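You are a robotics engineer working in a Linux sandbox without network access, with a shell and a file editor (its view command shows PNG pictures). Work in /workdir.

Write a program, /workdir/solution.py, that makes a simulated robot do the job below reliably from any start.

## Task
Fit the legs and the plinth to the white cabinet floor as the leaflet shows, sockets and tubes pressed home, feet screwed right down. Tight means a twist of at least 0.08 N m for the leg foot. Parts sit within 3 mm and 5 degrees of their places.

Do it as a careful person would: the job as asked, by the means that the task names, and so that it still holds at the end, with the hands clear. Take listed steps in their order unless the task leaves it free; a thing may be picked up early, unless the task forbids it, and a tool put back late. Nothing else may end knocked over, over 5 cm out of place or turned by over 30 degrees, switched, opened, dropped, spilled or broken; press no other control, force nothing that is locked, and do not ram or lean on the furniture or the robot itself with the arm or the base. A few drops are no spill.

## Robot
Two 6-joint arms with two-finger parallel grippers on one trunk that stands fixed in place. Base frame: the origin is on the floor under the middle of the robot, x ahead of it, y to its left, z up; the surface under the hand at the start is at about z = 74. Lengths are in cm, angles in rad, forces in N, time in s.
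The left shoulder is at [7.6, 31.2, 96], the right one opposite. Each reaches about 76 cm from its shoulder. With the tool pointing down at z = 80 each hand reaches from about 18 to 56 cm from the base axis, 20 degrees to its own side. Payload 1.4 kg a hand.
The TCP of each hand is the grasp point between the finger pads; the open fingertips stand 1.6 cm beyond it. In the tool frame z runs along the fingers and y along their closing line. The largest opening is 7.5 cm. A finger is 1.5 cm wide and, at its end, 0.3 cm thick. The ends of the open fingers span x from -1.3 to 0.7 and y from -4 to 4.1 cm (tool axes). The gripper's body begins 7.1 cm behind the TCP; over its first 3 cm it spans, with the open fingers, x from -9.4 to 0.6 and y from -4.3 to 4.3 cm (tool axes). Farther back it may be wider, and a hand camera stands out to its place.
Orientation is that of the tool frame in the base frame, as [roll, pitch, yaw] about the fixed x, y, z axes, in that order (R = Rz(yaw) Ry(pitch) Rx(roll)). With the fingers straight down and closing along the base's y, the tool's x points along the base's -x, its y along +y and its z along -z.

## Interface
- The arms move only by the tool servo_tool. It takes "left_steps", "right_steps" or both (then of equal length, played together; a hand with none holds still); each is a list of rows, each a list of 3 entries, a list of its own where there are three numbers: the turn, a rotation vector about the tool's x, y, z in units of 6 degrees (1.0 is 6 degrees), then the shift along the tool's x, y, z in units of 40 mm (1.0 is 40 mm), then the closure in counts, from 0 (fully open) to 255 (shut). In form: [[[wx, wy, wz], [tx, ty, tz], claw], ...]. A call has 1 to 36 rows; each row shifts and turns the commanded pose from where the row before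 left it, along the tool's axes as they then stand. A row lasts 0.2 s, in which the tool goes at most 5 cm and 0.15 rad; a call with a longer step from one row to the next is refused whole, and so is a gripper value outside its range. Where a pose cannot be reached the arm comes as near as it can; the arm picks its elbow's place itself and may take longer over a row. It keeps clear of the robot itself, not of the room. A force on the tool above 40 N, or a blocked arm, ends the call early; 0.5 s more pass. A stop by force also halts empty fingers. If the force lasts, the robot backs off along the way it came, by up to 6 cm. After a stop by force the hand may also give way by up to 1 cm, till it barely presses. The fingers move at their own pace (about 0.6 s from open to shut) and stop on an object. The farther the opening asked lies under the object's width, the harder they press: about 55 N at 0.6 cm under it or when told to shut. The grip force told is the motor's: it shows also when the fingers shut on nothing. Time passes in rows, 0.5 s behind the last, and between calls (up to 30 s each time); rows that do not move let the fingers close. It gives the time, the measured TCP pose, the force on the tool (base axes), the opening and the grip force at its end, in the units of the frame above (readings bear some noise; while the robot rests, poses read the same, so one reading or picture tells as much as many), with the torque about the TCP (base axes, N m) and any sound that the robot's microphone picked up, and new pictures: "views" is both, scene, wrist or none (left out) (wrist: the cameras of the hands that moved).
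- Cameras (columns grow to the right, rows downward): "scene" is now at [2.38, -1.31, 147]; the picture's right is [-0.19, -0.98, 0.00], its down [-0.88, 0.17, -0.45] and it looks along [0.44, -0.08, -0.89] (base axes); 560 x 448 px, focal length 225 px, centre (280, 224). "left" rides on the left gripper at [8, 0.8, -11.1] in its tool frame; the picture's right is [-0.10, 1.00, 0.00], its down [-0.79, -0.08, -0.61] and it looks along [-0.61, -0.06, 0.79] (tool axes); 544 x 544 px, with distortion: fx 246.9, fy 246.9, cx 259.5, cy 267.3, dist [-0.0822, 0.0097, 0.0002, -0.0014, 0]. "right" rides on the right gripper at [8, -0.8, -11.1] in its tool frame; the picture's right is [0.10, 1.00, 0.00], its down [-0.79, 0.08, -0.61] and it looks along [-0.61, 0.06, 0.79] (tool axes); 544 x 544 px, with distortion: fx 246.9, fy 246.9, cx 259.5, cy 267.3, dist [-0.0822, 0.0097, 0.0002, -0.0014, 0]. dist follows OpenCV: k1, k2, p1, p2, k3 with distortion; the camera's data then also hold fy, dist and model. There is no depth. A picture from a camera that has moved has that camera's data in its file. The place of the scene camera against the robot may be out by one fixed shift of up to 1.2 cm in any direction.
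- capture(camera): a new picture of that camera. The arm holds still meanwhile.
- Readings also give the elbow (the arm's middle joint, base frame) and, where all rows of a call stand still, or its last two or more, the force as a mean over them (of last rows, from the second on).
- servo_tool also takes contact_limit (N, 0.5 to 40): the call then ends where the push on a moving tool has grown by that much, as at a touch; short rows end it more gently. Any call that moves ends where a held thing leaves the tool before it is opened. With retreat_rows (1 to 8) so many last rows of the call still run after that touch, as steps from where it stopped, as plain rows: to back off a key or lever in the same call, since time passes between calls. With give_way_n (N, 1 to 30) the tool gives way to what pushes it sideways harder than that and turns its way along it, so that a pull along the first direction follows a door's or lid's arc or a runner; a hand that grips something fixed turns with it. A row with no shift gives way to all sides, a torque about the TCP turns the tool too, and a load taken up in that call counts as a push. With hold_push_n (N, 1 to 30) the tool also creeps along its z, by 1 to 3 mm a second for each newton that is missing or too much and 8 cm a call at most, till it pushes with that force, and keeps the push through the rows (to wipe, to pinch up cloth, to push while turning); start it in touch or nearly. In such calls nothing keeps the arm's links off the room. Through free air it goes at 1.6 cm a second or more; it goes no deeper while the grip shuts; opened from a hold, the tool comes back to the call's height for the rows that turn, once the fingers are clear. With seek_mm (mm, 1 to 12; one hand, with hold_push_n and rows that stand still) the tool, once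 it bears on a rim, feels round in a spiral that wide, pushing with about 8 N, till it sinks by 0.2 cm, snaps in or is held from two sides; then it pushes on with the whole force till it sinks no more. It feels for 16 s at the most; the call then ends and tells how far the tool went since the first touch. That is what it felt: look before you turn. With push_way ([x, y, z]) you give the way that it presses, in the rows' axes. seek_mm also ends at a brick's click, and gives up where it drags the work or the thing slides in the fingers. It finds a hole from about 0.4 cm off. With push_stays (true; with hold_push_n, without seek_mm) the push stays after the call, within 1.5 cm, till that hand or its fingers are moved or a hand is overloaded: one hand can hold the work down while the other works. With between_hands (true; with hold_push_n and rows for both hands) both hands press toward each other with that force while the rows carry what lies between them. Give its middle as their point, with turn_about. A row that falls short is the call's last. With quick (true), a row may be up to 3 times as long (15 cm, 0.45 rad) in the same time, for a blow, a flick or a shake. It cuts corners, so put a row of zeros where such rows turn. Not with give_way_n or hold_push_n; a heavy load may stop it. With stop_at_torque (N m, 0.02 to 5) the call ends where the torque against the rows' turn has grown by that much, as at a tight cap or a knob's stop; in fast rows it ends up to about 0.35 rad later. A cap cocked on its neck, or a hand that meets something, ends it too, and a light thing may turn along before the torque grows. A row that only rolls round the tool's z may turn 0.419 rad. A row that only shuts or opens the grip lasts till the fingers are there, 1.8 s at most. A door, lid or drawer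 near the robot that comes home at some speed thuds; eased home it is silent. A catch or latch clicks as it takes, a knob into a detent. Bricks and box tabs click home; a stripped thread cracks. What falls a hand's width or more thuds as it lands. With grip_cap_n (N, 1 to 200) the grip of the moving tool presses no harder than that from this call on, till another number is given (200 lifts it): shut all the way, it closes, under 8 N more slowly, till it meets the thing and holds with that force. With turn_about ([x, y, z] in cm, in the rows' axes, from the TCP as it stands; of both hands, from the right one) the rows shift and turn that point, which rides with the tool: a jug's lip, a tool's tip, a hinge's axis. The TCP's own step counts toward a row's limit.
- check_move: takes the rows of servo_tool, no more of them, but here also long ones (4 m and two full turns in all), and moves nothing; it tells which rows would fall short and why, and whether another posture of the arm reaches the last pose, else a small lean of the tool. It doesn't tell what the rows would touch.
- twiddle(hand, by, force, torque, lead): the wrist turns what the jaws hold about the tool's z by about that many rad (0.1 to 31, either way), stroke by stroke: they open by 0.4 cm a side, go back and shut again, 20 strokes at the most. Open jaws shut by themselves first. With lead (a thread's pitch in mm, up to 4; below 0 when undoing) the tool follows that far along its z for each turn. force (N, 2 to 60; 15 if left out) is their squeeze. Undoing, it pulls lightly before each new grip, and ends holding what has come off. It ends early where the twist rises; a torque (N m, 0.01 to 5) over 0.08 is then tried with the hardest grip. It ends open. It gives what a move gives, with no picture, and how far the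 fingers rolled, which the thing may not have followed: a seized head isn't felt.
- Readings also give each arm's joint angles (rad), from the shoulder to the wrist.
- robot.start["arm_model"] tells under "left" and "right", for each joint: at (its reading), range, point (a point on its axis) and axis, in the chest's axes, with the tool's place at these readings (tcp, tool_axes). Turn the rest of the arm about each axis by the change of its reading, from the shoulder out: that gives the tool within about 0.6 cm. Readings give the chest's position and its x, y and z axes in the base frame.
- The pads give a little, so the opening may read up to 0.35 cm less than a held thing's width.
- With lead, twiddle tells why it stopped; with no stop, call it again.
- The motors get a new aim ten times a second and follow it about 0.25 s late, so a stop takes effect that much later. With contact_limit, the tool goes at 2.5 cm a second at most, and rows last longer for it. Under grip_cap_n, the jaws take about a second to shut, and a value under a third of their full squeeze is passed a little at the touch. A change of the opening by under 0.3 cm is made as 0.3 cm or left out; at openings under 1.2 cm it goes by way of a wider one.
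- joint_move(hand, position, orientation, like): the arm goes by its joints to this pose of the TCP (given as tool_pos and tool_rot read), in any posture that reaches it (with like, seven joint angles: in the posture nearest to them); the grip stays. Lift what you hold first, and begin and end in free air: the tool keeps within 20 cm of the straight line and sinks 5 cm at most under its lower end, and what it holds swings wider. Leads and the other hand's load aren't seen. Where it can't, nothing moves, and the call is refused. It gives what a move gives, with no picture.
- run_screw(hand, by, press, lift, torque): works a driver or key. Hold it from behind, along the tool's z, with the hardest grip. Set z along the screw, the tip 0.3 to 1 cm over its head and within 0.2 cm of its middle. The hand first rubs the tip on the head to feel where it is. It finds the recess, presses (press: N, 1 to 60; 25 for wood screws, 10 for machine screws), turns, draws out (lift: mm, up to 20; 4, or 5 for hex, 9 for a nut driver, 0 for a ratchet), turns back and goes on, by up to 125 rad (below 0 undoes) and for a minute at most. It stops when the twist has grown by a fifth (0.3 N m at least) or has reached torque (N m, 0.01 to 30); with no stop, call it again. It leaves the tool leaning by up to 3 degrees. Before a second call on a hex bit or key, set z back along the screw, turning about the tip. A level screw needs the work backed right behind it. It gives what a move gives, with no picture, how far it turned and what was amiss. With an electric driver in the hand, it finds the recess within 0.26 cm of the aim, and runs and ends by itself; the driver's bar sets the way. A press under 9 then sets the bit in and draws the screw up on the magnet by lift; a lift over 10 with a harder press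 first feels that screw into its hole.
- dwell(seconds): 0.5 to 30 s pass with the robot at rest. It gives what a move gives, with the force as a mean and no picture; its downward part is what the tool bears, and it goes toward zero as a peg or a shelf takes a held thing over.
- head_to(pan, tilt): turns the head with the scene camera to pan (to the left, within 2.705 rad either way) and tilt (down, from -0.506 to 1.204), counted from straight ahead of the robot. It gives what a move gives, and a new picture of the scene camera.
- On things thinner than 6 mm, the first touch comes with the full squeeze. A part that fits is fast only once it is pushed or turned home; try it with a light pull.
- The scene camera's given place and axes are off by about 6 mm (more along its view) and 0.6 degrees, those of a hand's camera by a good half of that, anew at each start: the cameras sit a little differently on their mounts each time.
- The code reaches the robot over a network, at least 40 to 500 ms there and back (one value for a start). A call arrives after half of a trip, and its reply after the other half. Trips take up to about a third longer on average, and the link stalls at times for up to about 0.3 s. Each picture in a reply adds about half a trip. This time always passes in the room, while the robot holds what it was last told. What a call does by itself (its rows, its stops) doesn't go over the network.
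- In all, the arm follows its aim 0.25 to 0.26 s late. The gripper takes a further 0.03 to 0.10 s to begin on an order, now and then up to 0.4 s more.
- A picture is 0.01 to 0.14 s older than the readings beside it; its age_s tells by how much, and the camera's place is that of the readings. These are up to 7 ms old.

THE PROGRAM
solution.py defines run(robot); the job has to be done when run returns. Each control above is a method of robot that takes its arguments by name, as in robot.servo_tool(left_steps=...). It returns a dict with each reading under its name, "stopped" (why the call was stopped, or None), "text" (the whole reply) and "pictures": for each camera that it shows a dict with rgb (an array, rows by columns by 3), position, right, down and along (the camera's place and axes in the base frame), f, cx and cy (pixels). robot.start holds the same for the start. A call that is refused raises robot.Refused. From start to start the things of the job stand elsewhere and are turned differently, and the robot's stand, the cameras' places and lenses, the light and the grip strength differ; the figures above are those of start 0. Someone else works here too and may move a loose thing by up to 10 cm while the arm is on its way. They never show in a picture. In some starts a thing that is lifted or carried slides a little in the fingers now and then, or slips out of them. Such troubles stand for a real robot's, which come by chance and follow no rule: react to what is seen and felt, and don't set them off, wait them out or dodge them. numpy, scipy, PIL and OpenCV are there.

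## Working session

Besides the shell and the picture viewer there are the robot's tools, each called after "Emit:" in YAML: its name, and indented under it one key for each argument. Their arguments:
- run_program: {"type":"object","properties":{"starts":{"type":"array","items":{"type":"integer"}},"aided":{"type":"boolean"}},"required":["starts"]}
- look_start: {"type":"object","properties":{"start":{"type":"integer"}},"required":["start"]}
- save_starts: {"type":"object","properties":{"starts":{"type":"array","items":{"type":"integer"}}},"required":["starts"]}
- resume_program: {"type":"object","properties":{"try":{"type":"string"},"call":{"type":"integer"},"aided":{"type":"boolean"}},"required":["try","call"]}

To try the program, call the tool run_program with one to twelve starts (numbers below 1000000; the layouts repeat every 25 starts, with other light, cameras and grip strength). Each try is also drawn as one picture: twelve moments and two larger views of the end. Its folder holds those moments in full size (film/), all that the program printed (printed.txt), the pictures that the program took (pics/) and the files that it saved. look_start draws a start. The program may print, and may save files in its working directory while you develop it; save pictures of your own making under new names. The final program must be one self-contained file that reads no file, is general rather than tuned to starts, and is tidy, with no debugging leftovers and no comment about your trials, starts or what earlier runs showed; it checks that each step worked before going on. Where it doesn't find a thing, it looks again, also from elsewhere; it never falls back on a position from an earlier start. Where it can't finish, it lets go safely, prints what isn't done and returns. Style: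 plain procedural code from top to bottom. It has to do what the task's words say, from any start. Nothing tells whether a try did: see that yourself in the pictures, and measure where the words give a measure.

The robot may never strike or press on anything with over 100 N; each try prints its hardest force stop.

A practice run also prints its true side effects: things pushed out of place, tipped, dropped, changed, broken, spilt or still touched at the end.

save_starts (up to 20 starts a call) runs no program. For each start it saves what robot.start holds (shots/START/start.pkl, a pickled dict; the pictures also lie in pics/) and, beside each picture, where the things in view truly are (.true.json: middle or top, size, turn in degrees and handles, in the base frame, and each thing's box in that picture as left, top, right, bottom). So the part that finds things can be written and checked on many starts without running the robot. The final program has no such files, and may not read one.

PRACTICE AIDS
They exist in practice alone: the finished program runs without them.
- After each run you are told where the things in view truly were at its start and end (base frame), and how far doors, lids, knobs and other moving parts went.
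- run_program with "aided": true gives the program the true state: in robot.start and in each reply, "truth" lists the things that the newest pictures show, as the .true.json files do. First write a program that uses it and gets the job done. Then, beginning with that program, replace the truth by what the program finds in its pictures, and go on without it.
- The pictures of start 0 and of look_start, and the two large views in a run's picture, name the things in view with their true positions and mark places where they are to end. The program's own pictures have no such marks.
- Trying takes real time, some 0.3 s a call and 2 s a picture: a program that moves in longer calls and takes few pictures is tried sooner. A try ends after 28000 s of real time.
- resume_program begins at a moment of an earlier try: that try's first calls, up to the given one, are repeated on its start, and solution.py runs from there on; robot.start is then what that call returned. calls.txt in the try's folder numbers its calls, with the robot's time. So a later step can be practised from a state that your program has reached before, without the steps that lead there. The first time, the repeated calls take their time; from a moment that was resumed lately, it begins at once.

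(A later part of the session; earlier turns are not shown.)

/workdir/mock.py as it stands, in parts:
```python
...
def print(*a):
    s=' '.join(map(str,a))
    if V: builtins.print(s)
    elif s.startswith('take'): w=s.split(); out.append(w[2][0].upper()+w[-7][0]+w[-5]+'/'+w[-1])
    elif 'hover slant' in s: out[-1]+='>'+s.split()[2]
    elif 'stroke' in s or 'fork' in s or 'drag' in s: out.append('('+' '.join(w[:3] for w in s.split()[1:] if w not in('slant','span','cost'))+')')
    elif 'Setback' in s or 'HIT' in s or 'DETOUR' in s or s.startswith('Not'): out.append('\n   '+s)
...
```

View /workdir/v/a.png

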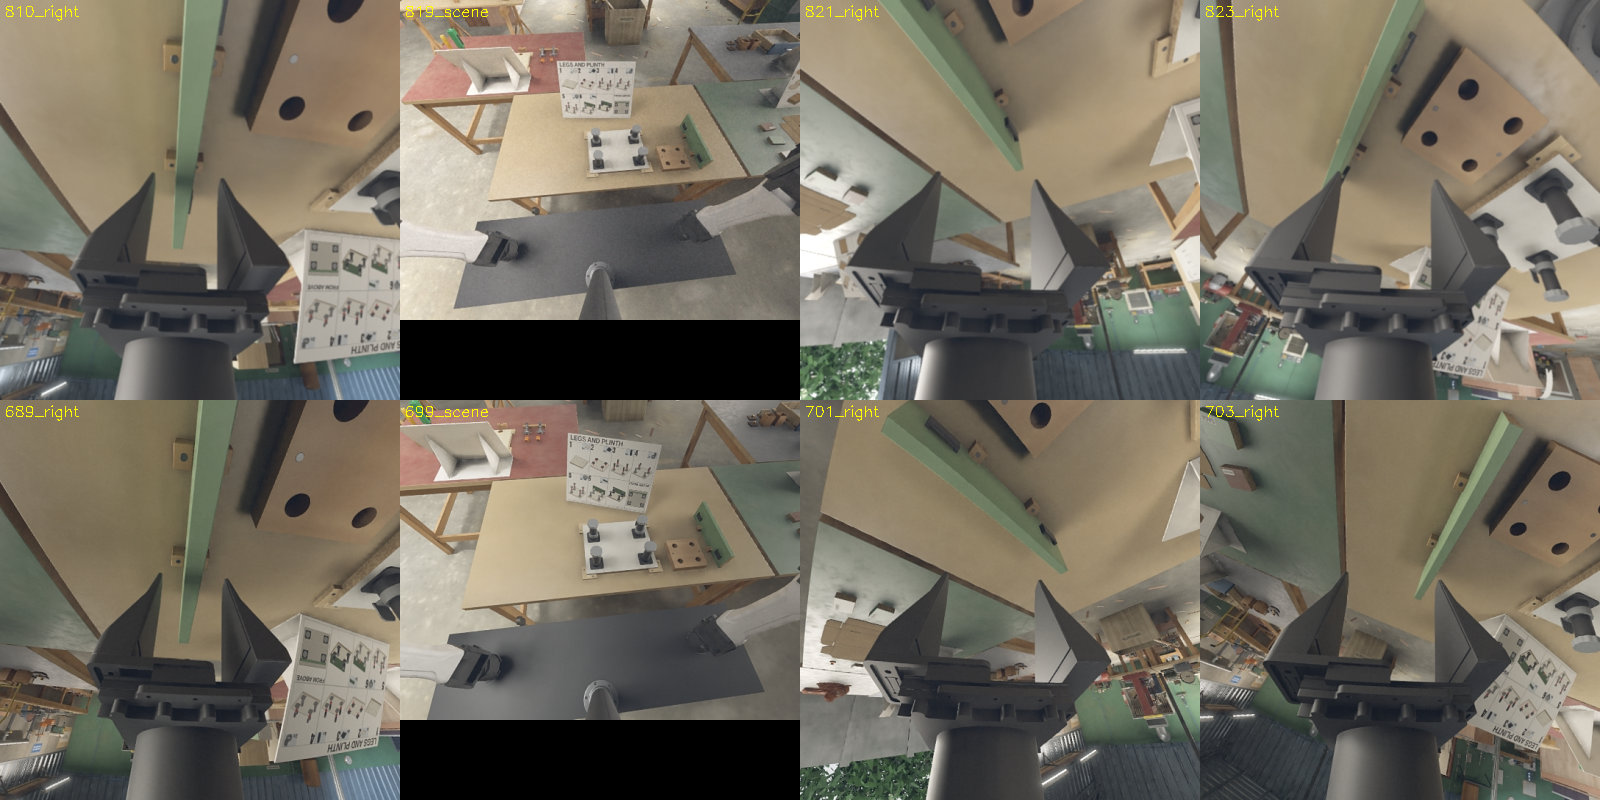

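```bash
cd /workdir && head -32 solution.py; echo ...; echo "-- file/IO, debug, trial words:"; grep -n -i -E "open\(|pickle|imwrite|np\.load|np\.save|truth|\btrial|\bstart [0-9]|earlier run|debug|TODO|time\.sleep" solution.py; echo "-- prints:"; grep -n "print(" solution.py; echo "-- unused top-level names / imports:"; python3 - <<'E'
import ast,re
s=open('solution.py').read();t=ast.parse(s);names=[]
for n in t.body:
    if isinstance(n,(ast.FunctionDef,ast.ClassDef)): names.append(n.name)
    elif isinstance(n,ast.Assign): names+=[x.id for tg in n.targets for x in ast.walk(tg) if isinstance(x,ast.Name)]
    elif isinstance(n,(ast.Import,ast.ImportFrom)): names+=[a.asname or a.name for a in n.names]
print([n for n in names if len(re.findall(r'\b'+n+r'\b',s))<2])
print('longest line',max(map(len,s.splitlines())))
E
```

```text
"""Fit four legs and the plinth to the cabinet floor, in the order of the leaflet.

Lengths are in cm, angles in rad, forces in N. Poses are 4 x 4 matrices in the work
frame: its origin is on the table under the middle of the cabinet floor, x points to
the plinth's side and z up.
"""
import re
from contextlib import suppress
from itertools import product
from types import SimpleNamespace

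import cv2
import numpy as np
from numpy.lib.stride_tricks import sliding_window_view
from numpy.linalg import inv, norm
from scipy.optimize import least_squares
from scipy.spatial.transform import Rotation

DEG = np.pi / 180
X, Y, Z = np.eye(3)


class Record(SimpleNamespace):
    """Named values; a record equals only itself."""
    __eq__, __ne__, __hash__ = object.__eq__, object.__ne__, object.__hash__


job = Record()


class Setback(Exception):
    """A step did not work out; look again and start it anew."""
...
-- file/IO, debug, trial words:
793:    trials = []
798:        trials.append((view.holes * (step @ inv(doubt) @ step < 60), unknown, doubt, step, left))
799:    belied = trials[1][0] >= max(trials[0][0] + 3, SURE_HOLES)
800:    view.holes, arm.doubt, doubt, step, left = trials[int(belied)]
918:            trials = np.random.default_rng(0).normal(size=(1500, len(spread))) * np.linspace(0, 1.3, 1500)[:, None] ** 0.4
919:            columns = np.clip(np.rint(trials @ slope.T).astype(int) + reach, 0, 2 * reach)
920:            merit = np.minimum(field, 1)[np.arange(len(edges)), columns] @ weights - 0.1 * np.sum(trials ** 2, 1)
921:            steps = np.r_[steps, trials[np.argsort(-merit)[:6]]]
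-- prints:
2213:            print(f"Setback in checking the legs: {why}")
2731:            print(f"Setback with {kind.name} {leg + 1}: {why}")
2750:            print(f"Setback in clearing the hands: {why}")
2751:    print("Not done: " + ", ".join(undone) if undone else "All parts are fitted.")
2762:            print(f"Setback in looking round: {why}")
2765:    print("Not done: no part is fitted.")
-- unused top-level names / imports:
[]
longest line 136
```

Emit:
run_program:
  starts: [170,171,172,173,174,175,176,177,178,179,180,181]

```text
start 170: the program ran to its end; ended at 2220 s after 723 calls; force stops 0; side effects: none; picture: runs/058_start170/film.png
truly, at the start (base frame, cm): plinth clip middle [30.2, -39.3, 75.7], turned -160.0 degrees; plinth clip middle [68.4, -26.4, 75.7], turned -1.0 degrees; plinth board middle [49.0, -50.6, 78.9], turned -180.0 degrees; leg socket middle [36.2, 20.0, 75.6], turned -90.0 degrees; leg tube middle [59.4, 12.0, 75.6], turned -33.0 degrees; leg foot middle [56.9, -33.3, 75.7], turned -72.0 degrees; leg socket middle [34.4, 30.8, 75.6], turned 87.0 degrees; leg tube middle [68.4, 13.0, 75.6], turned 59.0 degrees; leg foot middle [35.9, -28.6, 75.8], turned 113.0 degrees; leg socket middle [47.0, 14.9, 75.6], turned -82.0 degrees; leg tube middle [73.1, 24.1, 75.6], turned 140.0 degrees; leg foot middle [66.8, -41.8, 75.7], turned -145.0 degrees; leg socket middle [56.2, 24.4, 75.6], turned -54.0 degrees; leg tube middle [60.7, 33.4, 75.6], turned 173.0 degrees; leg foot middle [41.3, -61.7, 75.7], turned -23.0 degrees
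truly, at the end (base frame, cm): plinth clip middle [55.3, -19.5, 79.7], turned -90.0 degrees; plinth clip middle [55.3, 1.5, 79.7], turned -90.0 degrees; plinth board middle [58.5, -9.2, 80.7], turned -90.0 degrees; leg socket middle [54.7, -19.5, 76.4], turned -90.0 degrees; leg tube middle [54.7, 1.5, 80.4], turned -150.0 degrees; leg foot middle [54.7, 1.5, 84.2], turned -49.0 degrees; leg socket middle [54.7, 1.5, 76.5], turned 0.0 degrees; leg tube middle [41.0, 1.5, 80.4], turned -105.0 degrees; leg foot middle [41.0, 1.5, 84.2], turned -15.0 degrees; leg socket middle [41.0, 1.5, 76.5], turned -90.0 degrees; leg tube middle [41.0, -19.5, 80.4], turned -75.0 degrees; leg foot middle [41.0, -19.6, 84.2], turned -157.0 degrees; leg socket middle [41.0, -19.5, 76.5], turned 180.0 degrees; leg tube middle [54.7, -19.5, 80.4], turned 129.0 degrees; leg foot middle [54.7, -19.5, 84.1], turned -36.0 degrees
All parts are fitted.

start 171: the program ran to its end; ended at 2304 s after 777 calls; force stops 0; side effects: none; picture: runs/058_start171/film.png
truly, at the start (base frame, cm): plinth clip middle [40.9, -64.7, 75.7], turned -18.0 degrees; plinth clip middle [50.9, -42.6, 75.7], turned -106.0 degrees; plinth board middle [44.0, -55.6, 78.9], turned -180.0 degrees; leg socket middle [31.3, 15.5, 75.6], turned -114.0 degrees; leg tube middle [55.6, 8.5, 75.6], turned 148.0 degrees; leg foot middle [65.2, -46.8, 75.7], turned 177.0 degrees; leg socket middle [28.9, 25.9, 75.6], turned -164.0 degrees; leg tube middle [68.3, 11.6, 75.6], turned 155.0 degrees; leg foot middle [40.7, -32.9, 75.7], turned -42.0 degrees; leg socket middle [44.8, 8.5, 75.6], turned -130.0 degrees; leg tube middle [56.0, 25.3, 75.6], turned 2.0 degrees; leg foot middle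 [26.0, -38.6, 75.7], turned -54.0 degrees; leg socket middle [46.3, 19.0, 75.6], turned 103.0 degrees; leg tube middle [51.3, 34.8, 75.6], turned -170.0 degrees; leg foot middle [54.9, -34.3, 75.7], turned 5.0 degrees; cabinet floor middle [44.5, -14.0, 74.9], turned -90.0 degrees
truly, at the end (base frame, cm): plinth clip middle [50.4, -3.5, 79.7], turned -90.0 degrees; plinth clip middle [50.3, -24.5, 79.7], turned -90.0 degrees; plinth board middle [53.5, -14.1, 80.7], turned -90.0 degrees; leg socket middle [49.7, -24.5, 76.4], turned 180.0 degrees; leg tube middle [36.0, -24.5, 80.4], turned -124.0 degrees; leg foot middle [49.7, -3.5, 84.2], turned 174.0 degrees; leg socket middle [49.7, -3.5, 76.5], turned 90.0 degrees; leg tube middle [36.0, -3.5, 80.4], turned -75.0 degrees; leg foot middle [36.0, -24.5, 84.1], turned -60.0 degrees; leg socket middle [36.0, -24.5, 76.4], turned -90.0 degrees; leg tube middle [49.7, -3.5, 80.4], turned 75.0 degrees; leg foot middle [49.7, -24.5, 84.1], turned 51.0 degrees; leg socket middle [36.0, -3.5, 76.5], turned 90.0 degrees; leg tube middle [49.7, -24.5, 80.4], turned -120.0 degrees; leg foot middle [36.0, -3.5, 84.2], turned 8.0 degrees
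Setback with leg socket 3: the fingers missed the leg socket
Setback with leg foot 1: the leg foot is not where it was
All parts are fitted.

start 172: the program ran to its end; ended at 2165 s after 738 calls; force stops 0; side effects: none; picture: runs/058_start172/film.png
truly, at the start (base frame, cm): plinth clip middle [57.5, -34.3, 75.7], turned 15.0 degrees; plinth clip middle [58.5, -15.8, 75.7], turned -173.0 degrees; plinth board middle [39.0, -55.6, 78.9], turned -180.0 degrees; leg socket middle [25.9, 13.8, 75.6], turned -156.0 degrees; leg tube middle [62.3, 0.9, 75.6], turned 161.0 degrees; leg foot middle [40.3, -39.2, 75.7], turned -75.0 degrees; leg socket middle [25.1, 26.4, 75.6], turned -143.0 degrees; leg tube middle [48.0, 9.8, 75.6], turned 54.0 degrees; leg socket middle [35.7, 10.3, 75.6], turned -63.0 degrees; leg tube middle [49.8, 20.9, 75.6], turned -56.0 degrees; leg foot middle [21.7, -31.4, 75.7], turned -67.0 degrees; leg socket middle [35.3, 24.7, 75.6], turned -79.0 degrees; leg tube middle [45.6, 32.4, 75.6], turned 24.0 degrees; leg foot middle [27.6, -46.4, 76.5], turned -90.0 degrees; cabinet floor middle [39.5, -14.0, 74.9], turned -90.0 degrees
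truly, at the end (base frame, cm): plinth clip middle [45.3, -24.5, 79.7], turned -90.0 degrees; plinth clip middle [45.4, -3.5, 79.7], turned -90.0 degrees; plinth board middle [48.5, -13.9, 80.7], turned -90.0 degrees; leg socket middle [31.0, -24.5, 76.4], turned 0.0 degrees; leg tube middle [31.0, -3.5, 80.4], turned -112.0 degrees; leg foot middle [31.0, -24.5, 84.1], turned -88.0 degrees; leg socket middle [31.0, -3.5, 76.5], turned 180.0 degrees; leg tube middle [44.7, -24.5, 80.4], turned -105.0 degrees; leg foot middle [31.0, -3.5, 84.2], turned -138.0 degrees; leg socket middle [44.7, -24.5, 76.4], turned -90.0 degrees; leg tube middle [31.0, -24.5, 80.4], turned -105.0 degrees; leg foot middle [44.7, -24.5, 84.1], turned -105.0 degrees; leg socket middle [44.7, -3.5, 76.4], turned 90.0 degrees; leg tube middle [44.7, -3.5, 80.4], turned -150.0 degrees; leg foot middle [44.7, -3.5, 84.1], turned -165.0 degrees
Setback with leg foot 1: the leg foot is not where it was
All parts are fitted.

start 173: the program ran to its end; ended at 2271 s after 911 calls; force stops 2, the hardest at 44 N; side effects: none; picture: runs/058_start173/film.png
truly, at the start (base frame, cm): plinth clip middle [62.6, -10.6, 75.7], turned 144.0 degrees; plinth clip middle [49.1, -36.8, 75.7], turned 20.0 degrees; plinth board middle [44.0, -55.6, 78.9], turned -180.0 degrees; leg socket middle [35.9, 10.0, 75.6], turned 161.0 degrees; leg tube middle [63.3, 3.1, 75.6], turned -87.0 degrees; leg foot middle [25.9, -30.5, 75.7], turned 110.0 degrees; leg socket middle [31.3, 19.2, 75.6], turned -92.0 degrees; leg tube middle [61.1, 14.7, 75.6], turned 129.0 degrees; leg foot middle [59.7, -43.0, 75.7], turned -97.0 degrees; leg socket middle [46.0, 9.9, 75.6], turned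 69.0 degrees; leg tube middle [48.7, 22.7, 75.6], turned -56.0 degrees; leg foot middle [56.4, -35.8, 75.7], turned -97.0 degrees; leg socket middle [40.4, 24.4, 75.6], turned 178.0 degrees; leg tube middle [71.2, 22.0, 75.6], turned 147.0 degrees; leg foot middle [45.7, -67.1, 75.7], turned -159.0 degrees; cabinet floor middle [44.5, -14.0, 74.9], turned -90.0 degrees
truly, at the end (base frame, cm): plinth clip middle [50.4, -3.4, 79.7], turned -88.0 degrees; plinth clip middle [50.4, -24.4, 79.7], turned -90.0 degrees; plinth board middle [53.6, -13.9, 80.7], turned -90.0 degrees; leg socket middle [49.7, -24.5, 76.4], turned 90.0 degrees; leg tube middle [36.0, -3.5, 80.4], turned -148.0 degrees; leg foot middle [36.0, -24.5, 84.2], turned 106.0 degrees; leg socket middle [49.7, -3.5, 76.4], turned -180.0 degrees; leg tube middle [49.7, -3.5, 80.4], turned 171.0 degrees; leg foot middle [36.0, -3.5, 84.1], turned -85.0 degrees; leg socket middle [36.0, -24.5, 76.5], turned 0.0 degrees; leg tube middle [49.7, -24.5, 80.4], turned 139.0 degrees; leg foot middle [49.7, -24.5, 84.1], turned 125.0 degrees; leg socket middle [36.0, -3.5, 76.4], turned -180.0 degrees; leg tube middle [36.0, -24.5, 80.4], turned -97.0 degrees; leg foot middle [49.7, -3.5, 84.1], turned -102.0 degrees
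Setback with leg socket 3: the leg socket has not gone home
Setback with leg socket 3: the leg socket has not gone home
Setback with leg socket 3: a move was stopped in row 4 (right hand): the force on the tool passed its limit at 44 N (the readings are from after the stop); the commanded pose is now the measured one
Setback with plinth clip 1: the plinth clip is not where it was
All parts are fitted.

start 174: the program ran to its end; ended at 2606 s after 882 calls; force stops 0; side effects: none; picture: runs/058_start174/film.png
truly, at the start (base frame, cm): plinth clip middle [64.5, -57.3, 75.7], turned 53.0 degrees; plinth clip middle [57.3, -39.1, 75.7], turned 151.0 degrees; plinth board middle [49.0, -50.6, 78.9], turned -180.0 degrees; leg socket middle [36.4, 13.4, 75.6], turned 77.0 degrees; leg tube middle [61.2, 14.9, 75.6], turned -97.0 degrees; leg foot middle [49.0, -28.2, 75.7], turned 142.0 degrees; leg socket middle [34.7, 23.0, 75.6], turned 139.0 degrees; leg tube middle [52.1, 23.6, 75.6], turned 93.0 degrees; leg foot middle [58.0, -31.0, 75.7], turned -171.0 degrees; leg socket middle [46.3, 11.5, 75.6], turned 84.0 degrees; leg tube middle [62.9, 29.4, 75.6], turned 173.0 degrees; leg foot middle [31.3, -13.1, 75.7], turned -92.0 degrees; leg socket middle [45.4, 25.2, 75.6], turned -97.0 degrees; leg tube middle [48.2, 34.1, 75.6], turned 31.0 degrees; leg foot middle [42.1, -60.2, 75.7], turned 4.0 degrees
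truly, at the end (base frame, cm): plinth clip middle [55.4, 1.5, 79.7], turned -91.0 degrees; plinth clip middle [55.3, -19.5, 79.7], turned -90.0 degrees; plinth board middle [58.6, -9.0, 80.7], turned -91.0 degrees; leg socket middle [54.7, -19.5, 76.4], turned 0.0 degrees; leg tube middle [41.0, -19.5, 80.4], turned 98.0 degrees; leg foot middle [41.0, 1.5, 84.2], turned 15.0 degrees; leg socket middle [41.0, 1.5, 76.5], turned 90.0 degrees; leg tube middle [54.7, -19.5, 80.4], turned -138.0 degrees; leg foot middle [54.7, -19.5, 84.1], turned -144.0 degrees; leg socket middle [41.0, -19.5, 76.4], turned 90.0 degrees; leg tube middle [41.0, 1.5, 80.4], turned -172.0 degrees; leg foot middle [54.7, 1.5, 84.1], turned -108.0 degrees; leg socket middle [54.7, 1.5, 76.4], turned 180.0 degrees; leg tube middle [54.7, 1.5, 80.4], turned -150.0 degrees; leg foot middle [41.0, -19.5, 84.1], turned 27.0 degrees
Setback with leg tube 1: the leg tube is not where it was
Setback with leg tube 1: the leg tube has not gone home
Setback with plinth clip 2: the plinth clip is not where it was
All parts are fitted.

start 175: the program ran to its end; ended at 1990 s after 717 calls; force stops 0; side effects: none; picture: runs/058_start175/film.png
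truly, at the start (base frame, cm): plinth clip middle [67.3, -37.7, 75.7], turned -117.0 degrees; plinth clip middle [34.7, -61.4, 75.7], turned -113.0 degrees; plinth board middle [49.0, -55.6, 78.9], turned -180.0 degrees; leg socket middle [41.7, 8.3, 75.6], turned 178.0 degrees; leg tube middle [70.8, 8.7, 75.6], turned 13.0 degrees; leg foot middle [72.2, -48.5, 75.7], turned 37.0 degrees; leg socket middle [34.6, 26.9, 75.6], turned 19.0 degrees; leg tube middle [67.5, 18.6, 75.6], turned -112.0 degrees; leg foot middle [56.1, -46.9, 75.7], turned 102.0 degrees; leg socket middle [51.9, 7.0, 75.6], turned -13.0 degrees; leg tube middle [55.0, 23.0, 75.6], turned -106.0 degrees; leg foot middle [29.0, -32.9, 75.7], turned -47.0 degrees; leg socket middle [44.9, 24.3, 75.6], turned 9.0 degrees; leg tube middle [54.9, 40.8, 75.6], turned 173.0 degrees; leg foot middle [56.0, -35.0, 75.7], turned 52.0 degrees; cabinet floor middle [49.5, -14.0, 74.9], turned -90.0 degrees
truly, at the end (base frame, cm): plinth clip middle [55.3, -24.5, 79.7], turned -90.0 degrees; plinth clip middle [55.4, -3.5, 79.7], turned -90.0 degrees; plinth board middle [58.5, -14.2, 80.7], turned -90.0 degrees; leg socket middle [54.7, -24.5, 76.4], turned 180.0 degrees; leg tube middle [41.0, -24.5, 80.4], turned -96.0 degrees; leg foot middle [41.0, -3.5, 84.2], turned 46.0 degrees; leg socket middle [41.0, -24.5, 76.5], turned 0.0 degrees; leg tube middle [41.0, -3.5, 80.4], turned -84.0 degrees; leg foot middle [54.7, -3.5, 84.2], turned 125.0 degrees; leg socket middle [54.7, -3.5, 76.5], turned 0.0 degrees; leg tube middle [54.7, -24.5, 80.4], turned -96.0 degrees; leg foot middle [54.7, -24.5, 84.1], turned -148.0 degrees; leg socket middle [41.0, -3.5, 76.5], turned 0.0 degrees;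 leg tube middle [54.7, -3.5, 80.4], turned 143.0 degrees; leg foot middle [41.0, -24.5, 84.2], turned 64.0 degrees
All parts are fitted.

start 176: the program ran to its end; ended at 2151 s after 726 calls; force stops 0; side effects: none; picture: runs/058_start176/film.png
truly, at the start (base frame, cm): plinth clip middle [26.3, -24.5, 75.7], turned 168.0 degrees; plinth clip middle [62.9, -19.6, 75.7], turned 139.0 degrees; plinth board middle [44.0, -40.6, 78.9], turned -180.0 degrees; leg socket middle [34.1, 27.4, 75.6], turned -88.0 degrees; leg tube middle [57.1, 24.6, 75.6], turned 61.0 degrees; leg foot middle [52.3, -27.6, 75.7], turned 95.0 degrees; leg socket middle [33.7, 36.8, 75.6], turned -104.0 degrees; leg tube middle [59.0, 29.6, 75.6], turned 27.0 degrees; leg foot middle [43.5, -51.1, 75.7], turned -95.0 degrees; leg socket middle [45.2, 22.4, 75.6], turned 109.0 degrees; leg tube middle [50.8, 38.2, 75.6], turned 94.0 degrees; leg foot middle [27.0, -14.1, 75.7], turned 9.0 degrees; leg socket middle [42.7, 35.8, 75.6], turned 163.0 degrees; leg tube middle [59.5, 41.7, 75.6], turned 76.0 degrees; leg foot middle [46.3, -26.0, 75.7], turned -154.0 degrees; cabinet floor middle [44.5, 1.0, 74.9], turned -90.0 degrees
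truly, at the end (base frame, cm): plinth clip middle [50.4, 11.5, 79.7], turned -90.0 degrees; plinth clip middle [50.4, -9.5, 79.7], turned -90.0 degrees; plinth board middle [53.5, 1.0, 80.7], turned -90.0 degrees; leg socket middle [36.0, 11.5, 76.5], turned -90.0 degrees; leg tube middle [49.6, -9.5, 80.4], turned -138.0 degrees; leg foot middle [49.6, -9.5, 84.1], turned 24.0 degrees; leg socket middle [49.6, 11.5, 76.5], turned 180.0 degrees; leg tube middle [36.0, 11.5, 80.4], turned -171.0 degrees; leg foot middle [49.6, 11.5, 84.2], turned -55.0 degrees; leg socket middle [49.6, -9.5, 76.4], turned 0.0 degrees; leg tube middle [35.9, -9.5, 80.4], turned -179.0 degrees; leg foot middle [35.9, -9.5, 84.2], turned 1.0 degrees; leg socket middle [35.9, -9.5, 76.5], turned 90.0 degrees; leg tube middle [49.6, 11.5, 80.4], turned -119.0 degrees; leg foot middle [36.0, 11.5, 84.2], turned -165.0 degrees; white swatch middle [32.0, -91.0, 74.9], turned -86.0 degrees
Setback with leg socket 4: the leg socket is not where it was
Setback with leg foot 4: the leg foot does not get tight
All parts are fitted.

start 177: the program ran to its end; ended at 2100 s after 716 calls; force stops 0; side effects: none; picture: runs/058_start177/film.png
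truly, at the start (base frame, cm): plinth clip middle [68.7, -12.0, 75.7], turned -175.0 degrees; plinth clip middle [66.3, -35.9, 75.7], turned -105.0 degrees; plinth board middle [49.0, -45.6, 78.9], turned -180.0 degrees; leg socket middle [34.6, 23.5, 75.6], turned -11.0 degrees; leg tube middle [53.9, 21.8, 75.6], turned 87.0 degrees; leg foot middle [49.1, -53.1, 75.7], turned 129.0 degrees; leg socket middle [46.4, 38.5, 75.6], turned 142.0 degrees; leg tube middle [66.4, 23.5, 75.6], turned 41.0 degrees; leg foot middle [56.6, -26.5, 75.7], turned -152.0 degrees; leg socket middle [46.9, 16.3, 75.6], turned -14.0 degrees; leg tube middle [60.6, 32.2, 75.6], turned 134.0 degrees; leg foot middle [28.9, -33.8, 75.7], turned 60.0 degrees; leg socket middle [43.3, 28.1, 75.6], turned 3.0 degrees; leg tube middle [65.5, 46.1, 75.6], turned 40.0 degrees; leg foot middle [53.3, -39.3, 75.7], turned -98.0 degrees
truly, at the end (base frame, cm): plinth clip middle [55.3, 6.5, 79.7], turned -90.0 degrees; plinth clip middle [55.2, -14.5, 79.7], turned -90.0 degrees; plinth board middle [58.4, -4.0, 80.7], turned -90.0 degrees; leg socket middle [54.6, -14.5, 76.4], turned -90.0 degrees; leg tube middle [54.6, -14.5, 80.4], turned -171.0 degrees; leg foot middle [41.0, -14.5, 84.2], turned 128.0 degrees; leg socket middle [54.7, 6.5, 76.5], turned 180.0 degrees; leg tube middle [41.0, -14.5, 80.4], turned -165.0 degrees; leg foot middle [41.0, 6.5, 84.2], turned -109.0 degrees; leg socket middle [40.9, -14.5, 76.5], turned 0.0 degrees; leg tube middle [41.0, 6.5, 80.4], turned 171.0 degrees; leg foot middle [54.7, 6.5, 84.2], turned 35.0 degrees; leg socket middle [41.0, 6.5, 76.5], turned 0.0 degrees; leg tube middle [54.7, 6.5, 80.4], turned 90.0 degrees; leg foot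 middle [54.6, -14.5, 84.1], turned 89.0 degrees
All parts are fitted.

start 178: the program ran to its end; ended at 3407 s after 1056 calls; force stops 0; side effects: unit foot1 on the floor; picture: runs/058_start178/film.png
truly, at the start (base frame, cm): plinth clip middle [54.0, -37.7, 75.7], turned 24.0 degrees; plinth clip middle [61.5, -47.1, 75.7], turned -69.0 degrees; plinth board middle [44.0, -55.6, 78.9], turned -180.0 degrees; leg socket middle [30.3, 10.0, 75.6], turned 58.0 degrees; leg tube middle [62.8, 10.0, 75.6], turned 45.0 degrees; leg foot middle [48.5, -47.2, 75.7], turned -168.0 degrees; leg socket middle [30.4, 19.7, 75.6], turned -94.0 degrees; leg tube middle [54.0, 9.6, 75.6], turned -73.0 degrees; leg foot middle [26.7, -41.8, 75.7], turned -33.0 degrees; leg socket middle [45.6, 13.5, 75.6], turned 176.0 degrees; leg tube middle [57.0, 19.7, 75.6], turned 150.0 degrees; leg foot middle [26.9, -35.1, 75.7], turned 170.0 degrees; leg socket middle [41.1, 24.2, 75.6], turned 96.0 degrees; leg tube middle [43.7, 35.2, 75.6], turned -57.0 degrees; leg foot middle [52.5, -64.9, 75.7], turned -64.0 degrees; cabinet floor middle [44.5, -14.0, 74.9], turned -90.0 degrees
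truly, at the end (base frame, cm): plinth clip middle [50.3, -24.6, 79.7], turned -91.0 degrees; plinth clip middle [50.3, -3.6, 79.7], turned -93.0 degrees; plinth board middle [44.0, -55.6, 78.9], turned -180.0 degrees; leg socket middle [49.7, -24.5, 76.4], turned 0.0 degrees; leg tube middle [36.0, -3.5, 80.4], turned -161.0 degrees; leg foot middle [49.7, -24.5, 84.1], turned -86.0 degrees; leg socket middle [36.0, -24.5, 76.5], turned -90.0 degrees; leg tube middle [49.7, -3.5, 80.4], turned -150.0 degrees; leg socket middle [49.7, -3.5, 76.5], turned 90.0 degrees; leg tube middle [36.0, -24.5, 80.4], turned -87.0 degrees; leg foot middle [36.0, -24.6, 84.2], turned 166.0 degrees; leg socket middle [36.0, -3.5, 76.4], turned 90.0 degrees; leg tube middle [49.7, -24.5, 80.4], turned 134.0 degrees; leg foot middle [49.7, -3.5, 84.2], turned -41.0 degrees
Setback with leg tube 3: the leg tube is not where it was
Setback with leg foot 4: the leg foot does not go onto its seat
Setback with leg foot 4: the leg foot does not sit on its seat
Setback with leg foot 4: there is no leg foot that can be taken
Setback with leg foot 4: there is no leg foot that can be taken
Setback with leg foot 4: there is no leg foot that can be taken
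Setback with leg foot 4: there is no leg foot that can be taken
Setback with leg foot 4: there is no leg foot that can be taken
Setback with leg foot 4: there is no leg foot that can be taken
Setback with leg foot 4: there is no leg foot that can be taken
Setback with leg foot 4: there is no leg foot that can be taken
Not done: leg foot 4, plinth board 1

start 179: the program ran to its end; ended at 2055 s after 649 calls; force stops 0; side effects: none; picture: runs/058_start179/film.png
truly, at the start (base frame, cm): plinth clip middle [58.4, -33.7, 75.7], turned -179.0 degrees; plinth clip middle [53.5, -40.9, 75.7], turned -110.0 degrees; plinth board middle [44.0, -50.6, 78.9], turned -180.0 degrees; leg socket middle [26.6, 5.3, 75.6], turned -78.0 degrees; leg tube middle [60.2, 15.3, 75.6], turned 3.0 degrees; leg foot middle [63.5, -25.7, 75.7], turned 74.0 degrees; leg socket middle [34.0, 19.3, 75.6], turned 22.0 degrees; leg tube middle [53.1, 21.6, 78.2], turned -94.0 degrees; leg foot middle [46.3, -36.4, 75.7], turned -96.0 degrees; leg socket middle [50.2, 13.3, 75.6], turned 157.0 degrees; leg tube middle [53.9, 27.2, 78.2], turned -81.0 degrees; leg foot middle [24.2, -41.9, 75.7], turned 171.0 degrees; leg socket middle [44.7, 22.3, 75.6], turned -95.0 degrees; leg tube middle [39.3, 29.5, 78.2], turned -53.0 degrees; leg foot middle [44.0, -57.2, 75.7], turned 93.0 degrees; cabinet floor middle [44.5, -9.0, 74.9], turned -90.0 degrees
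truly, at the end (base frame, cm): plinth clip middle [50.3, 1.4, 79.7], turned -91.0 degrees; plinth clip middle [50.3, -19.6, 79.7], turned -90.0 degrees; plinth board middle [53.4, -9.1, 80.7], turned -90.0 degrees; leg socket middle [49.7, -19.5, 76.5], turned -90.0 degrees; leg tube middle [36.0, 1.4, 80.4], turned -149.0 degrees; leg foot middle [49.7, 1.5, 84.1], turned 93.0 degrees; leg socket middle [36.0, -19.6, 76.5], turned 0.0 degrees; leg tube middle [36.0, -19.6, 80.4], turned -146.0 degrees; leg foot middle [36.0, 1.4, 84.2], turned -106.0 degrees; leg socket middle [49.7, 1.5, 76.4], turned 0.0 degrees; leg tube middle [49.7, 1.5, 80.4], turned -141.0 degrees; leg foot middle [36.0, -19.6, 84.2], turned 167.0 degrees; leg socket middle [36.0, 1.4, 76.5], turned -90.0 degrees; leg tube middle [49.7, -19.5, 80.4], turned -123.0 degrees; leg foot middle [49.7, -19.5, 84.2], turned -173.0 degrees
All parts are fitted.

start 180: the program ran to its end; ended at 2090 s after 768 calls; force stops 0; side effects: none; picture: runs/058_start180/film.png
truly, at the start (base frame, cm): plinth clip middle [46.8, -32.1, 75.7], turned -156.0 degrees; plinth clip middle [56.6, -40.9, 75.7], turned 79.0 degrees; plinth board middle [44.0, -50.6, 78.9], turned -180.0 degrees; leg socket middle [28.0, 15.8, 75.6], turned -1.0 degrees; leg tube middle [62.7, 14.4, 75.6], turned 20.0 degrees; leg foot middle [62.8, -13.0, 75.7], turned -116.0 degrees; leg socket middle [30.0, 29.9, 75.6], turned -78.0 degrees; leg tube middle [51.5, 19.0, 78.2], turned -106.0 degrees; leg foot middle [29.0, -58.8, 75.7], turned 140.0 degrees; leg socket middle [40.8, 18.1, 75.6], turned 1.0 degrees; leg tube middle [58.7, 22.6, 75.6], turned 133.0 degrees; leg foot middle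 [27.2, -41.2, 75.7], turned 125.0 degrees; leg socket middle [46.8, 28.9, 75.6], turned -52.0 degrees; leg tube middle [63.4, 31.0, 75.6], turned 150.0 degrees; leg foot middle [38.2, -61.6, 75.7], turned 57.0 degrees; cabinet floor middle [44.5, -9.0, 74.9], turned -90.0 degrees
truly, at the end (base frame, cm): plinth clip middle [50.3, -19.5, 79.7], turned -90.0 degrees; plinth clip middle [50.3, 1.5, 79.7], turned -90.0 degrees; plinth board middle [53.5, -9.1, 80.7], turned -90.0 degrees; leg socket middle [49.7, -19.5, 76.5], turned 0.0 degrees; leg tube middle [49.7, 1.5, 80.4], turned 76.0 degrees; leg foot middle [36.0, -19.5, 84.2], turned -128.0 degrees; leg socket middle [49.7, 1.5, 76.5], turned -90.0 degrees; leg tube middle [49.7, -19.5, 80.4], turned -110.0 degrees; leg foot middle [49.7, 1.5, 84.2], turned 151.0 degrees; leg socket middle [36.0, 1.5, 76.4], turned 0.0 degrees; leg tube middle [36.0, -19.5, 80.4], turned 129.0 degrees; leg foot middle [36.0, 1.5, 84.1], turned -16.0 degrees; leg socket middle [36.0, -19.5, 76.5], turned 180.0 degrees; leg tube middle [36.0, 1.5, 80.4], turned -47.0 degrees; leg foot middle [49.7, -19.5, 84.2], turned 143.0 degrees
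Setback with leg socket 1: the fingers missed the leg socket
All parts are fitted.

start 181: the program ran to its end; ended at 1986 s after 683 calls; force stops 0; side effects: none; picture: runs/058_start181/film.png
truly, at the start (base frame, cm): plinth clip middle [50.2, -40.6, 75.7], turned 76.0 degrees; plinth clip middle [24.1, -41.0, 75.7], turned 151.0 degrees; plinth board middle [44.0, -55.6, 78.9], turned -180.0 degrees; leg socket middle [30.4, 11.6, 75.6], turned -171.0 degrees; leg tube middle [51.1, 6.3, 75.6], turned -23.0 degrees; leg foot middle [52.0, -48.6, 75.7], turned -127.0 degrees; leg socket middle [29.6, 20.4, 75.6], turned 27.0 degrees; leg tube middle [72.3, 5.2, 75.6], turned 165.0 degrees; leg foot middle [43.1, -65.6, 75.7], turned 130.0 degrees; leg socket middle [40.0, 8.8, 75.6], turned -107.0 degrees; leg tube middle [64.2, 19.4, 75.6], turned -59.0 degrees; leg foot middle [37.5, -51.0, 76.0], turned 3.0 degrees; leg socket middle [39.3, 21.4, 75.6], turned -8.0 degrees; leg tube middle [49.1, 20.2, 75.6], turned 171.0 degrees; leg foot middle [26.2, -32.1, 75.7], turned -58.0 degrees; cabinet floor middle [44.5, -14.0, 74.9], turned -90.0 degrees
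truly, at the end (base frame, cm): plinth clip middle [50.4, -3.5, 79.7], turned -90.0 degrees; plinth clip middle [50.3, -24.6, 79.7], turned -90.0 degrees; plinth board middle [53.5, -14.1, 80.7], turned -90.0 degrees; leg socket middle [49.7, -24.6, 76.4], turned 0.0 degrees; leg tube middle [49.7, -24.6, 80.4], turned -106.0 degrees; leg foot middle [49.7, -24.6, 84.1], turned -100.0 degrees; leg socket middle [36.0, -24.6, 76.5], turned 0.0 degrees; leg tube middle [36.0, -3.6, 80.4], turned -75.0 degrees; leg foot middle [49.7, -3.6, 84.1], turned 153.0 degrees; leg socket middle [49.7, -3.6, 76.4], turned 90.0 degrees; leg tube middle [49.7, -3.6, 80.4], turned -150.0 degrees; leg foot middle [36.0, -3.6, 84.2], turned -147.0 degrees; leg socket middle [36.0, -3.6, 76.5], turned 0.0 degrees; leg tube middle [36.0, -24.6, 80.5], turned 121.0 degrees; leg foot middle [36.0, -24.7, 84.2], turned -66.0 degrees
Setback with leg tube 3: the leg tube is not where it was
All parts are fitted.
```

```bash
cd /workdir && cmp solution.py solution_057.py && echo same; ls runs/058_start178/film; ls runs/058_start178/pics | grep png | awk -F_ '$1>480 && $1<860' | tr '\n' ' '; echo; grep -n "capture" runs/058_start178/calls.txt | tr '\n' ';'; echo; grep -n "^def set_foot" -A40 src/*.py | grep -v '#D$' | cut -d- -f3-; grep -n "^def set_part" -A32 src/*.py | grep -v '#D$' | cut -d- -f3-;  grep -n "^def screw_down" -A62 src/*.py | grep -v '#D$' | cut -d- -f3-
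```

```text
same
00_0s.png
01_72s.png
02_203s.png
03_403s.png
04_760s.png
05_1048s.png
06_1597s.png
07_2111s.png
08_2560s.png
09_2894s.png
10_3077s.png
11_3407s.png
481_right.png 486_right.png 491_right.png 497_right.png 502_right.png 505_right.png 511_right.png 517_right.png 527_right.png 532_right.png 537_right.png 543_right.png 548_right.png 553_right.png 558_right.png 564_right.png 569_right.png 572_right.png 578_right.png 582_right.png 585_right.png 591_right.png 609_right.png 626_right.png 646_right.png 663_right.png 680_right.png 698_right.png 701_right.png 705_right.png 708_left.png 710_left.png 714_left.png 716_left.png 719_right.png 726_right.png 744_right.png 761_right.png 778_right.png 796_right.png 802_right.png 807_left.png 809_left.png 812_right.png 815_left.png 819_right.png 821_scene.png 823_right.png 825_right.png 827_right.png 829_right.png 831_right.png 834_left.png 836_left.png 838_left.png 841_right.png 847_left.png 849_left.png 853_left.png 855_left.png 858_right.png 
5:5 9.8 s capture;6:6 10.2 s capture;758:758 1989.7 s capture;798:798 2193.8 s capture;840:840 2401.5 s capture;876:876 2560.2 s capture;912:912 2736.2 s capture;950:950 2912.0 s capture;988:988 3077.2 s capture;1026:1026 3258.4 s capture;
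src/k_job.py:83:def set_foot(arm, goal):
    feel_in(arm, goal, 0.55, 3)
    push(arm, [1, 0], spot(arm.grip))
    return False


def inspect(thing, leg, views):
    """See that a part sits on its seat, and how deep. If it is askew or upside down it counts as loose, else as lost."""
    kind = thing.kind
    seat = max(seats(kind, leg), key=lambda seat: seat[:3, 0] @ thing.pose[:3, 0])
    plays = [(0.07, 1.5)] + [(0.15, 6 if kind is TUBE else 10)] * (kind in (TUBE, FOOT) and not thing.fast)
    fits = [fit(view, kind, shift(height * Z) @ seat, spread([aside, aside, 0.3], [tilt, tilt, 4]), [thing])
            for view, height, (aside, tilt) in product(views, np.arange(0, kind.entry, 0.6), plays)]
    doubts = [0.015 * lean(pose) / DEG + 0.08 * thing.fast * abs(pose[2, 3] - kind.home) - share + (share < 0.45)
              for pose, share in fits]
    pose, share = fits[np.argmin(doubts)] if fits else (seat, 0)
    if share < 0.45:
        job.things.remove(thing)
        return False
    thing.fast = thing.fast and pose[2, 3] < kind.home + (0.6 if "snap" in job.heard else 0.3)
    thing.pose = seat if thing.fast else pose
    askew = lean(pose) > 5 * DEG and (kind is TUBE or (kind is FOOT and pose[2, 3] > FOOT.home + 1.0))
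    thing.seat = leg if thing.fast or not (upside_down(thing, views) or askew) else None
    return thing.seat == leg


def set_part(kind, leg, skill):
    """Bring a loose part onto its seat, let go of it and see that it sits there."""
    if kind is TUBE:
        secure_last_tube()
    arm, goal = bring(kind, seats(kind, leg))
    thing = arm.load
    thing.fast = skill(arm, goal)
    let_go(arm, HOVER + 4 * (kind is CLIP))
    if not inspect(thing, leg, [hand_view(arm)]):
        raise Setback(f"the {kind.name} does not sit on its seat")
    return thing


def press_on(thing):
src/k_job.py:110:def set_part(kind, leg, skill):
    """Bring a loose part onto its seat, let go of it and see that it sits there."""
    if kind is TUBE:
        secure_last_tube()
    arm, goal = bring(kind, seats(kind, leg))
    thing = arm.load
    thing.fast = skill(arm, goal)
    let_go(arm, HOVER + 4 * (kind is CLIP))
    if not inspect(thing, leg, [hand_view(arm)]):
        raise Setback(f"the {kind.name} does not sit on its seat")
    return thing


def press_on(thing):
    """Press a socket by its plate, or another part by its rim or top, with both fingertips; gives the arm."""
    kind = thing.kind
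    height, passing, opening, forces = {SOCKET: (1.25, 4.7, 4.7, FIRM_PRESS), TUBE: (TUBE.height, 2.55, 2.55, FIRM_PRESS),
                                        CLIP: (1.6, 5.0, 3.5, [4, 7, 10]), FOOT: (FOOT.height, 2.0, 2.0, FIRM_PRESS)}[kind]
    around, slant = (a.ravel() * DEG for a in np.meshgrid(np.arange(0, 360, 10), np.arange(-50, 51, 5)))
    tips = np.c_[np.clip(-5 * slant, -0.6, 0.5), 0 * slant, 0 * slant + 1.55]
    poses = shift(spot(thing.pose, height * Z)) @ turn(Z, around) @ turn(Y, slant) @ DOWN @ shift(-tips)
    drawbacks = 4 * slant ** 2 + 20 * (kind is CLIP) * np.sin(around) ** 4
    costs = np.array([with_crowding(strain(arm, poses, HOVER) + drawbacks + parked(arm), arm, poses, passing,
                                    all_but(thing)) for arm in job.arms])
    if np.isinf(costs.min()):
        raise Setback("the fingertips don't reach")
    a, best = np.unravel_index(costs.argmin(), costs.shape)
    arm, rise, job.heard = job.arms[a], HOVER + 4 * (kind is CLIP), ""
    travel(arm, shift(rise * Z) @ poses[best], rest=0)
    set_fingers(arm, passing, picture=kind is TUBE)
    aim, home = poses[best], shift((kind.home - thing.pose[2, 3]) * Z) @ poses[best]
    if kind is TUBE and not thing.fast and not inspect(thing, thing.seat, [hand_view(arm)]):
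        raise Setback("the leg tube does not sit right")
src/k_job.py:248:def screw_down(foot):
    """Turn a foot stroke by stroke, till it is right down and has twice withstood a firm twist.

    The fingers squeeze only as hard as that takes: they slip well before they could lever the leg out.
    """
    arm, grasp, (first, last) = plan_stroke(foot)
    ready_fingers(arm, 6.5)
    place = shift(LEGS[foot.seat] + foot.pose[2, 3] * Z)
    start, withstood, free_twists = min(first, last + angle_left(foot)), 0, []
    travel(arm, shift(2.7 * Z) @ place @ turn(Z, start) @ grasp)
    land(arm, place @ turn(Z, start) @ grasp, height=2.5)
    job.squeeze = 9
    for _ in range(int(8 * 2 * np.pi / (first - last))):
        set_fingers(arm, 0, 4)
        try:
            follow(arm, stroke_path(arm, place, grasp, start, last, PITCH), rest=1, press=3)
            twist = arm.reply[arm.name + "_moment"][2]
        except Setback:
            twist = np.inf
        set_fingers(arm, 6.5, 2)
        take_up_command(arm)
        start = min(first, last + (40 * DEG if withstood else angle_left(foot, start - last)))
        follow(arm, stroke_path(arm, place, grasp, last, start), picture=True)
        pose, share = fit(hand_view(arm), FOOT, place, spread([0.05, 0.05, 0.3], [1, 1, 0]), [foot])
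        if share < 0.35:
            job.things.remove(foot)
            raise Setback("the leg foot is not in its tube")
        foot.pose = place = shift(LEGS[foot.seat] + pose[2, 3] * Z)
        if pose[2, 3] > FOOT.home + 0.18:
            free_twists.append(twist)
        elif twist > np.median(free_twists[-5:] or 0.1) + FIRM_TWIST:
            withstood += 1
        elif pose[2, 3] < FOOT.home + 0.11:
            job.squeeze = min(job.squeeze + 3, 24)
        if withstood == 2:
            job.squeeze, foot.fast = 200, True
            follow(arm, upward_path(arm, HOVER), rest=0)
            return
    raise Setback("the leg foot does not get tight")


def angle_left(foot, turned=0.0):
    """How far a foot has yet to be turned, with a good bit to spare."""
    return max((foot.pose[2, 3] - FOOT.home) / PITCH * 2 * np.pi - turned, 0) + 50 * DEG
```

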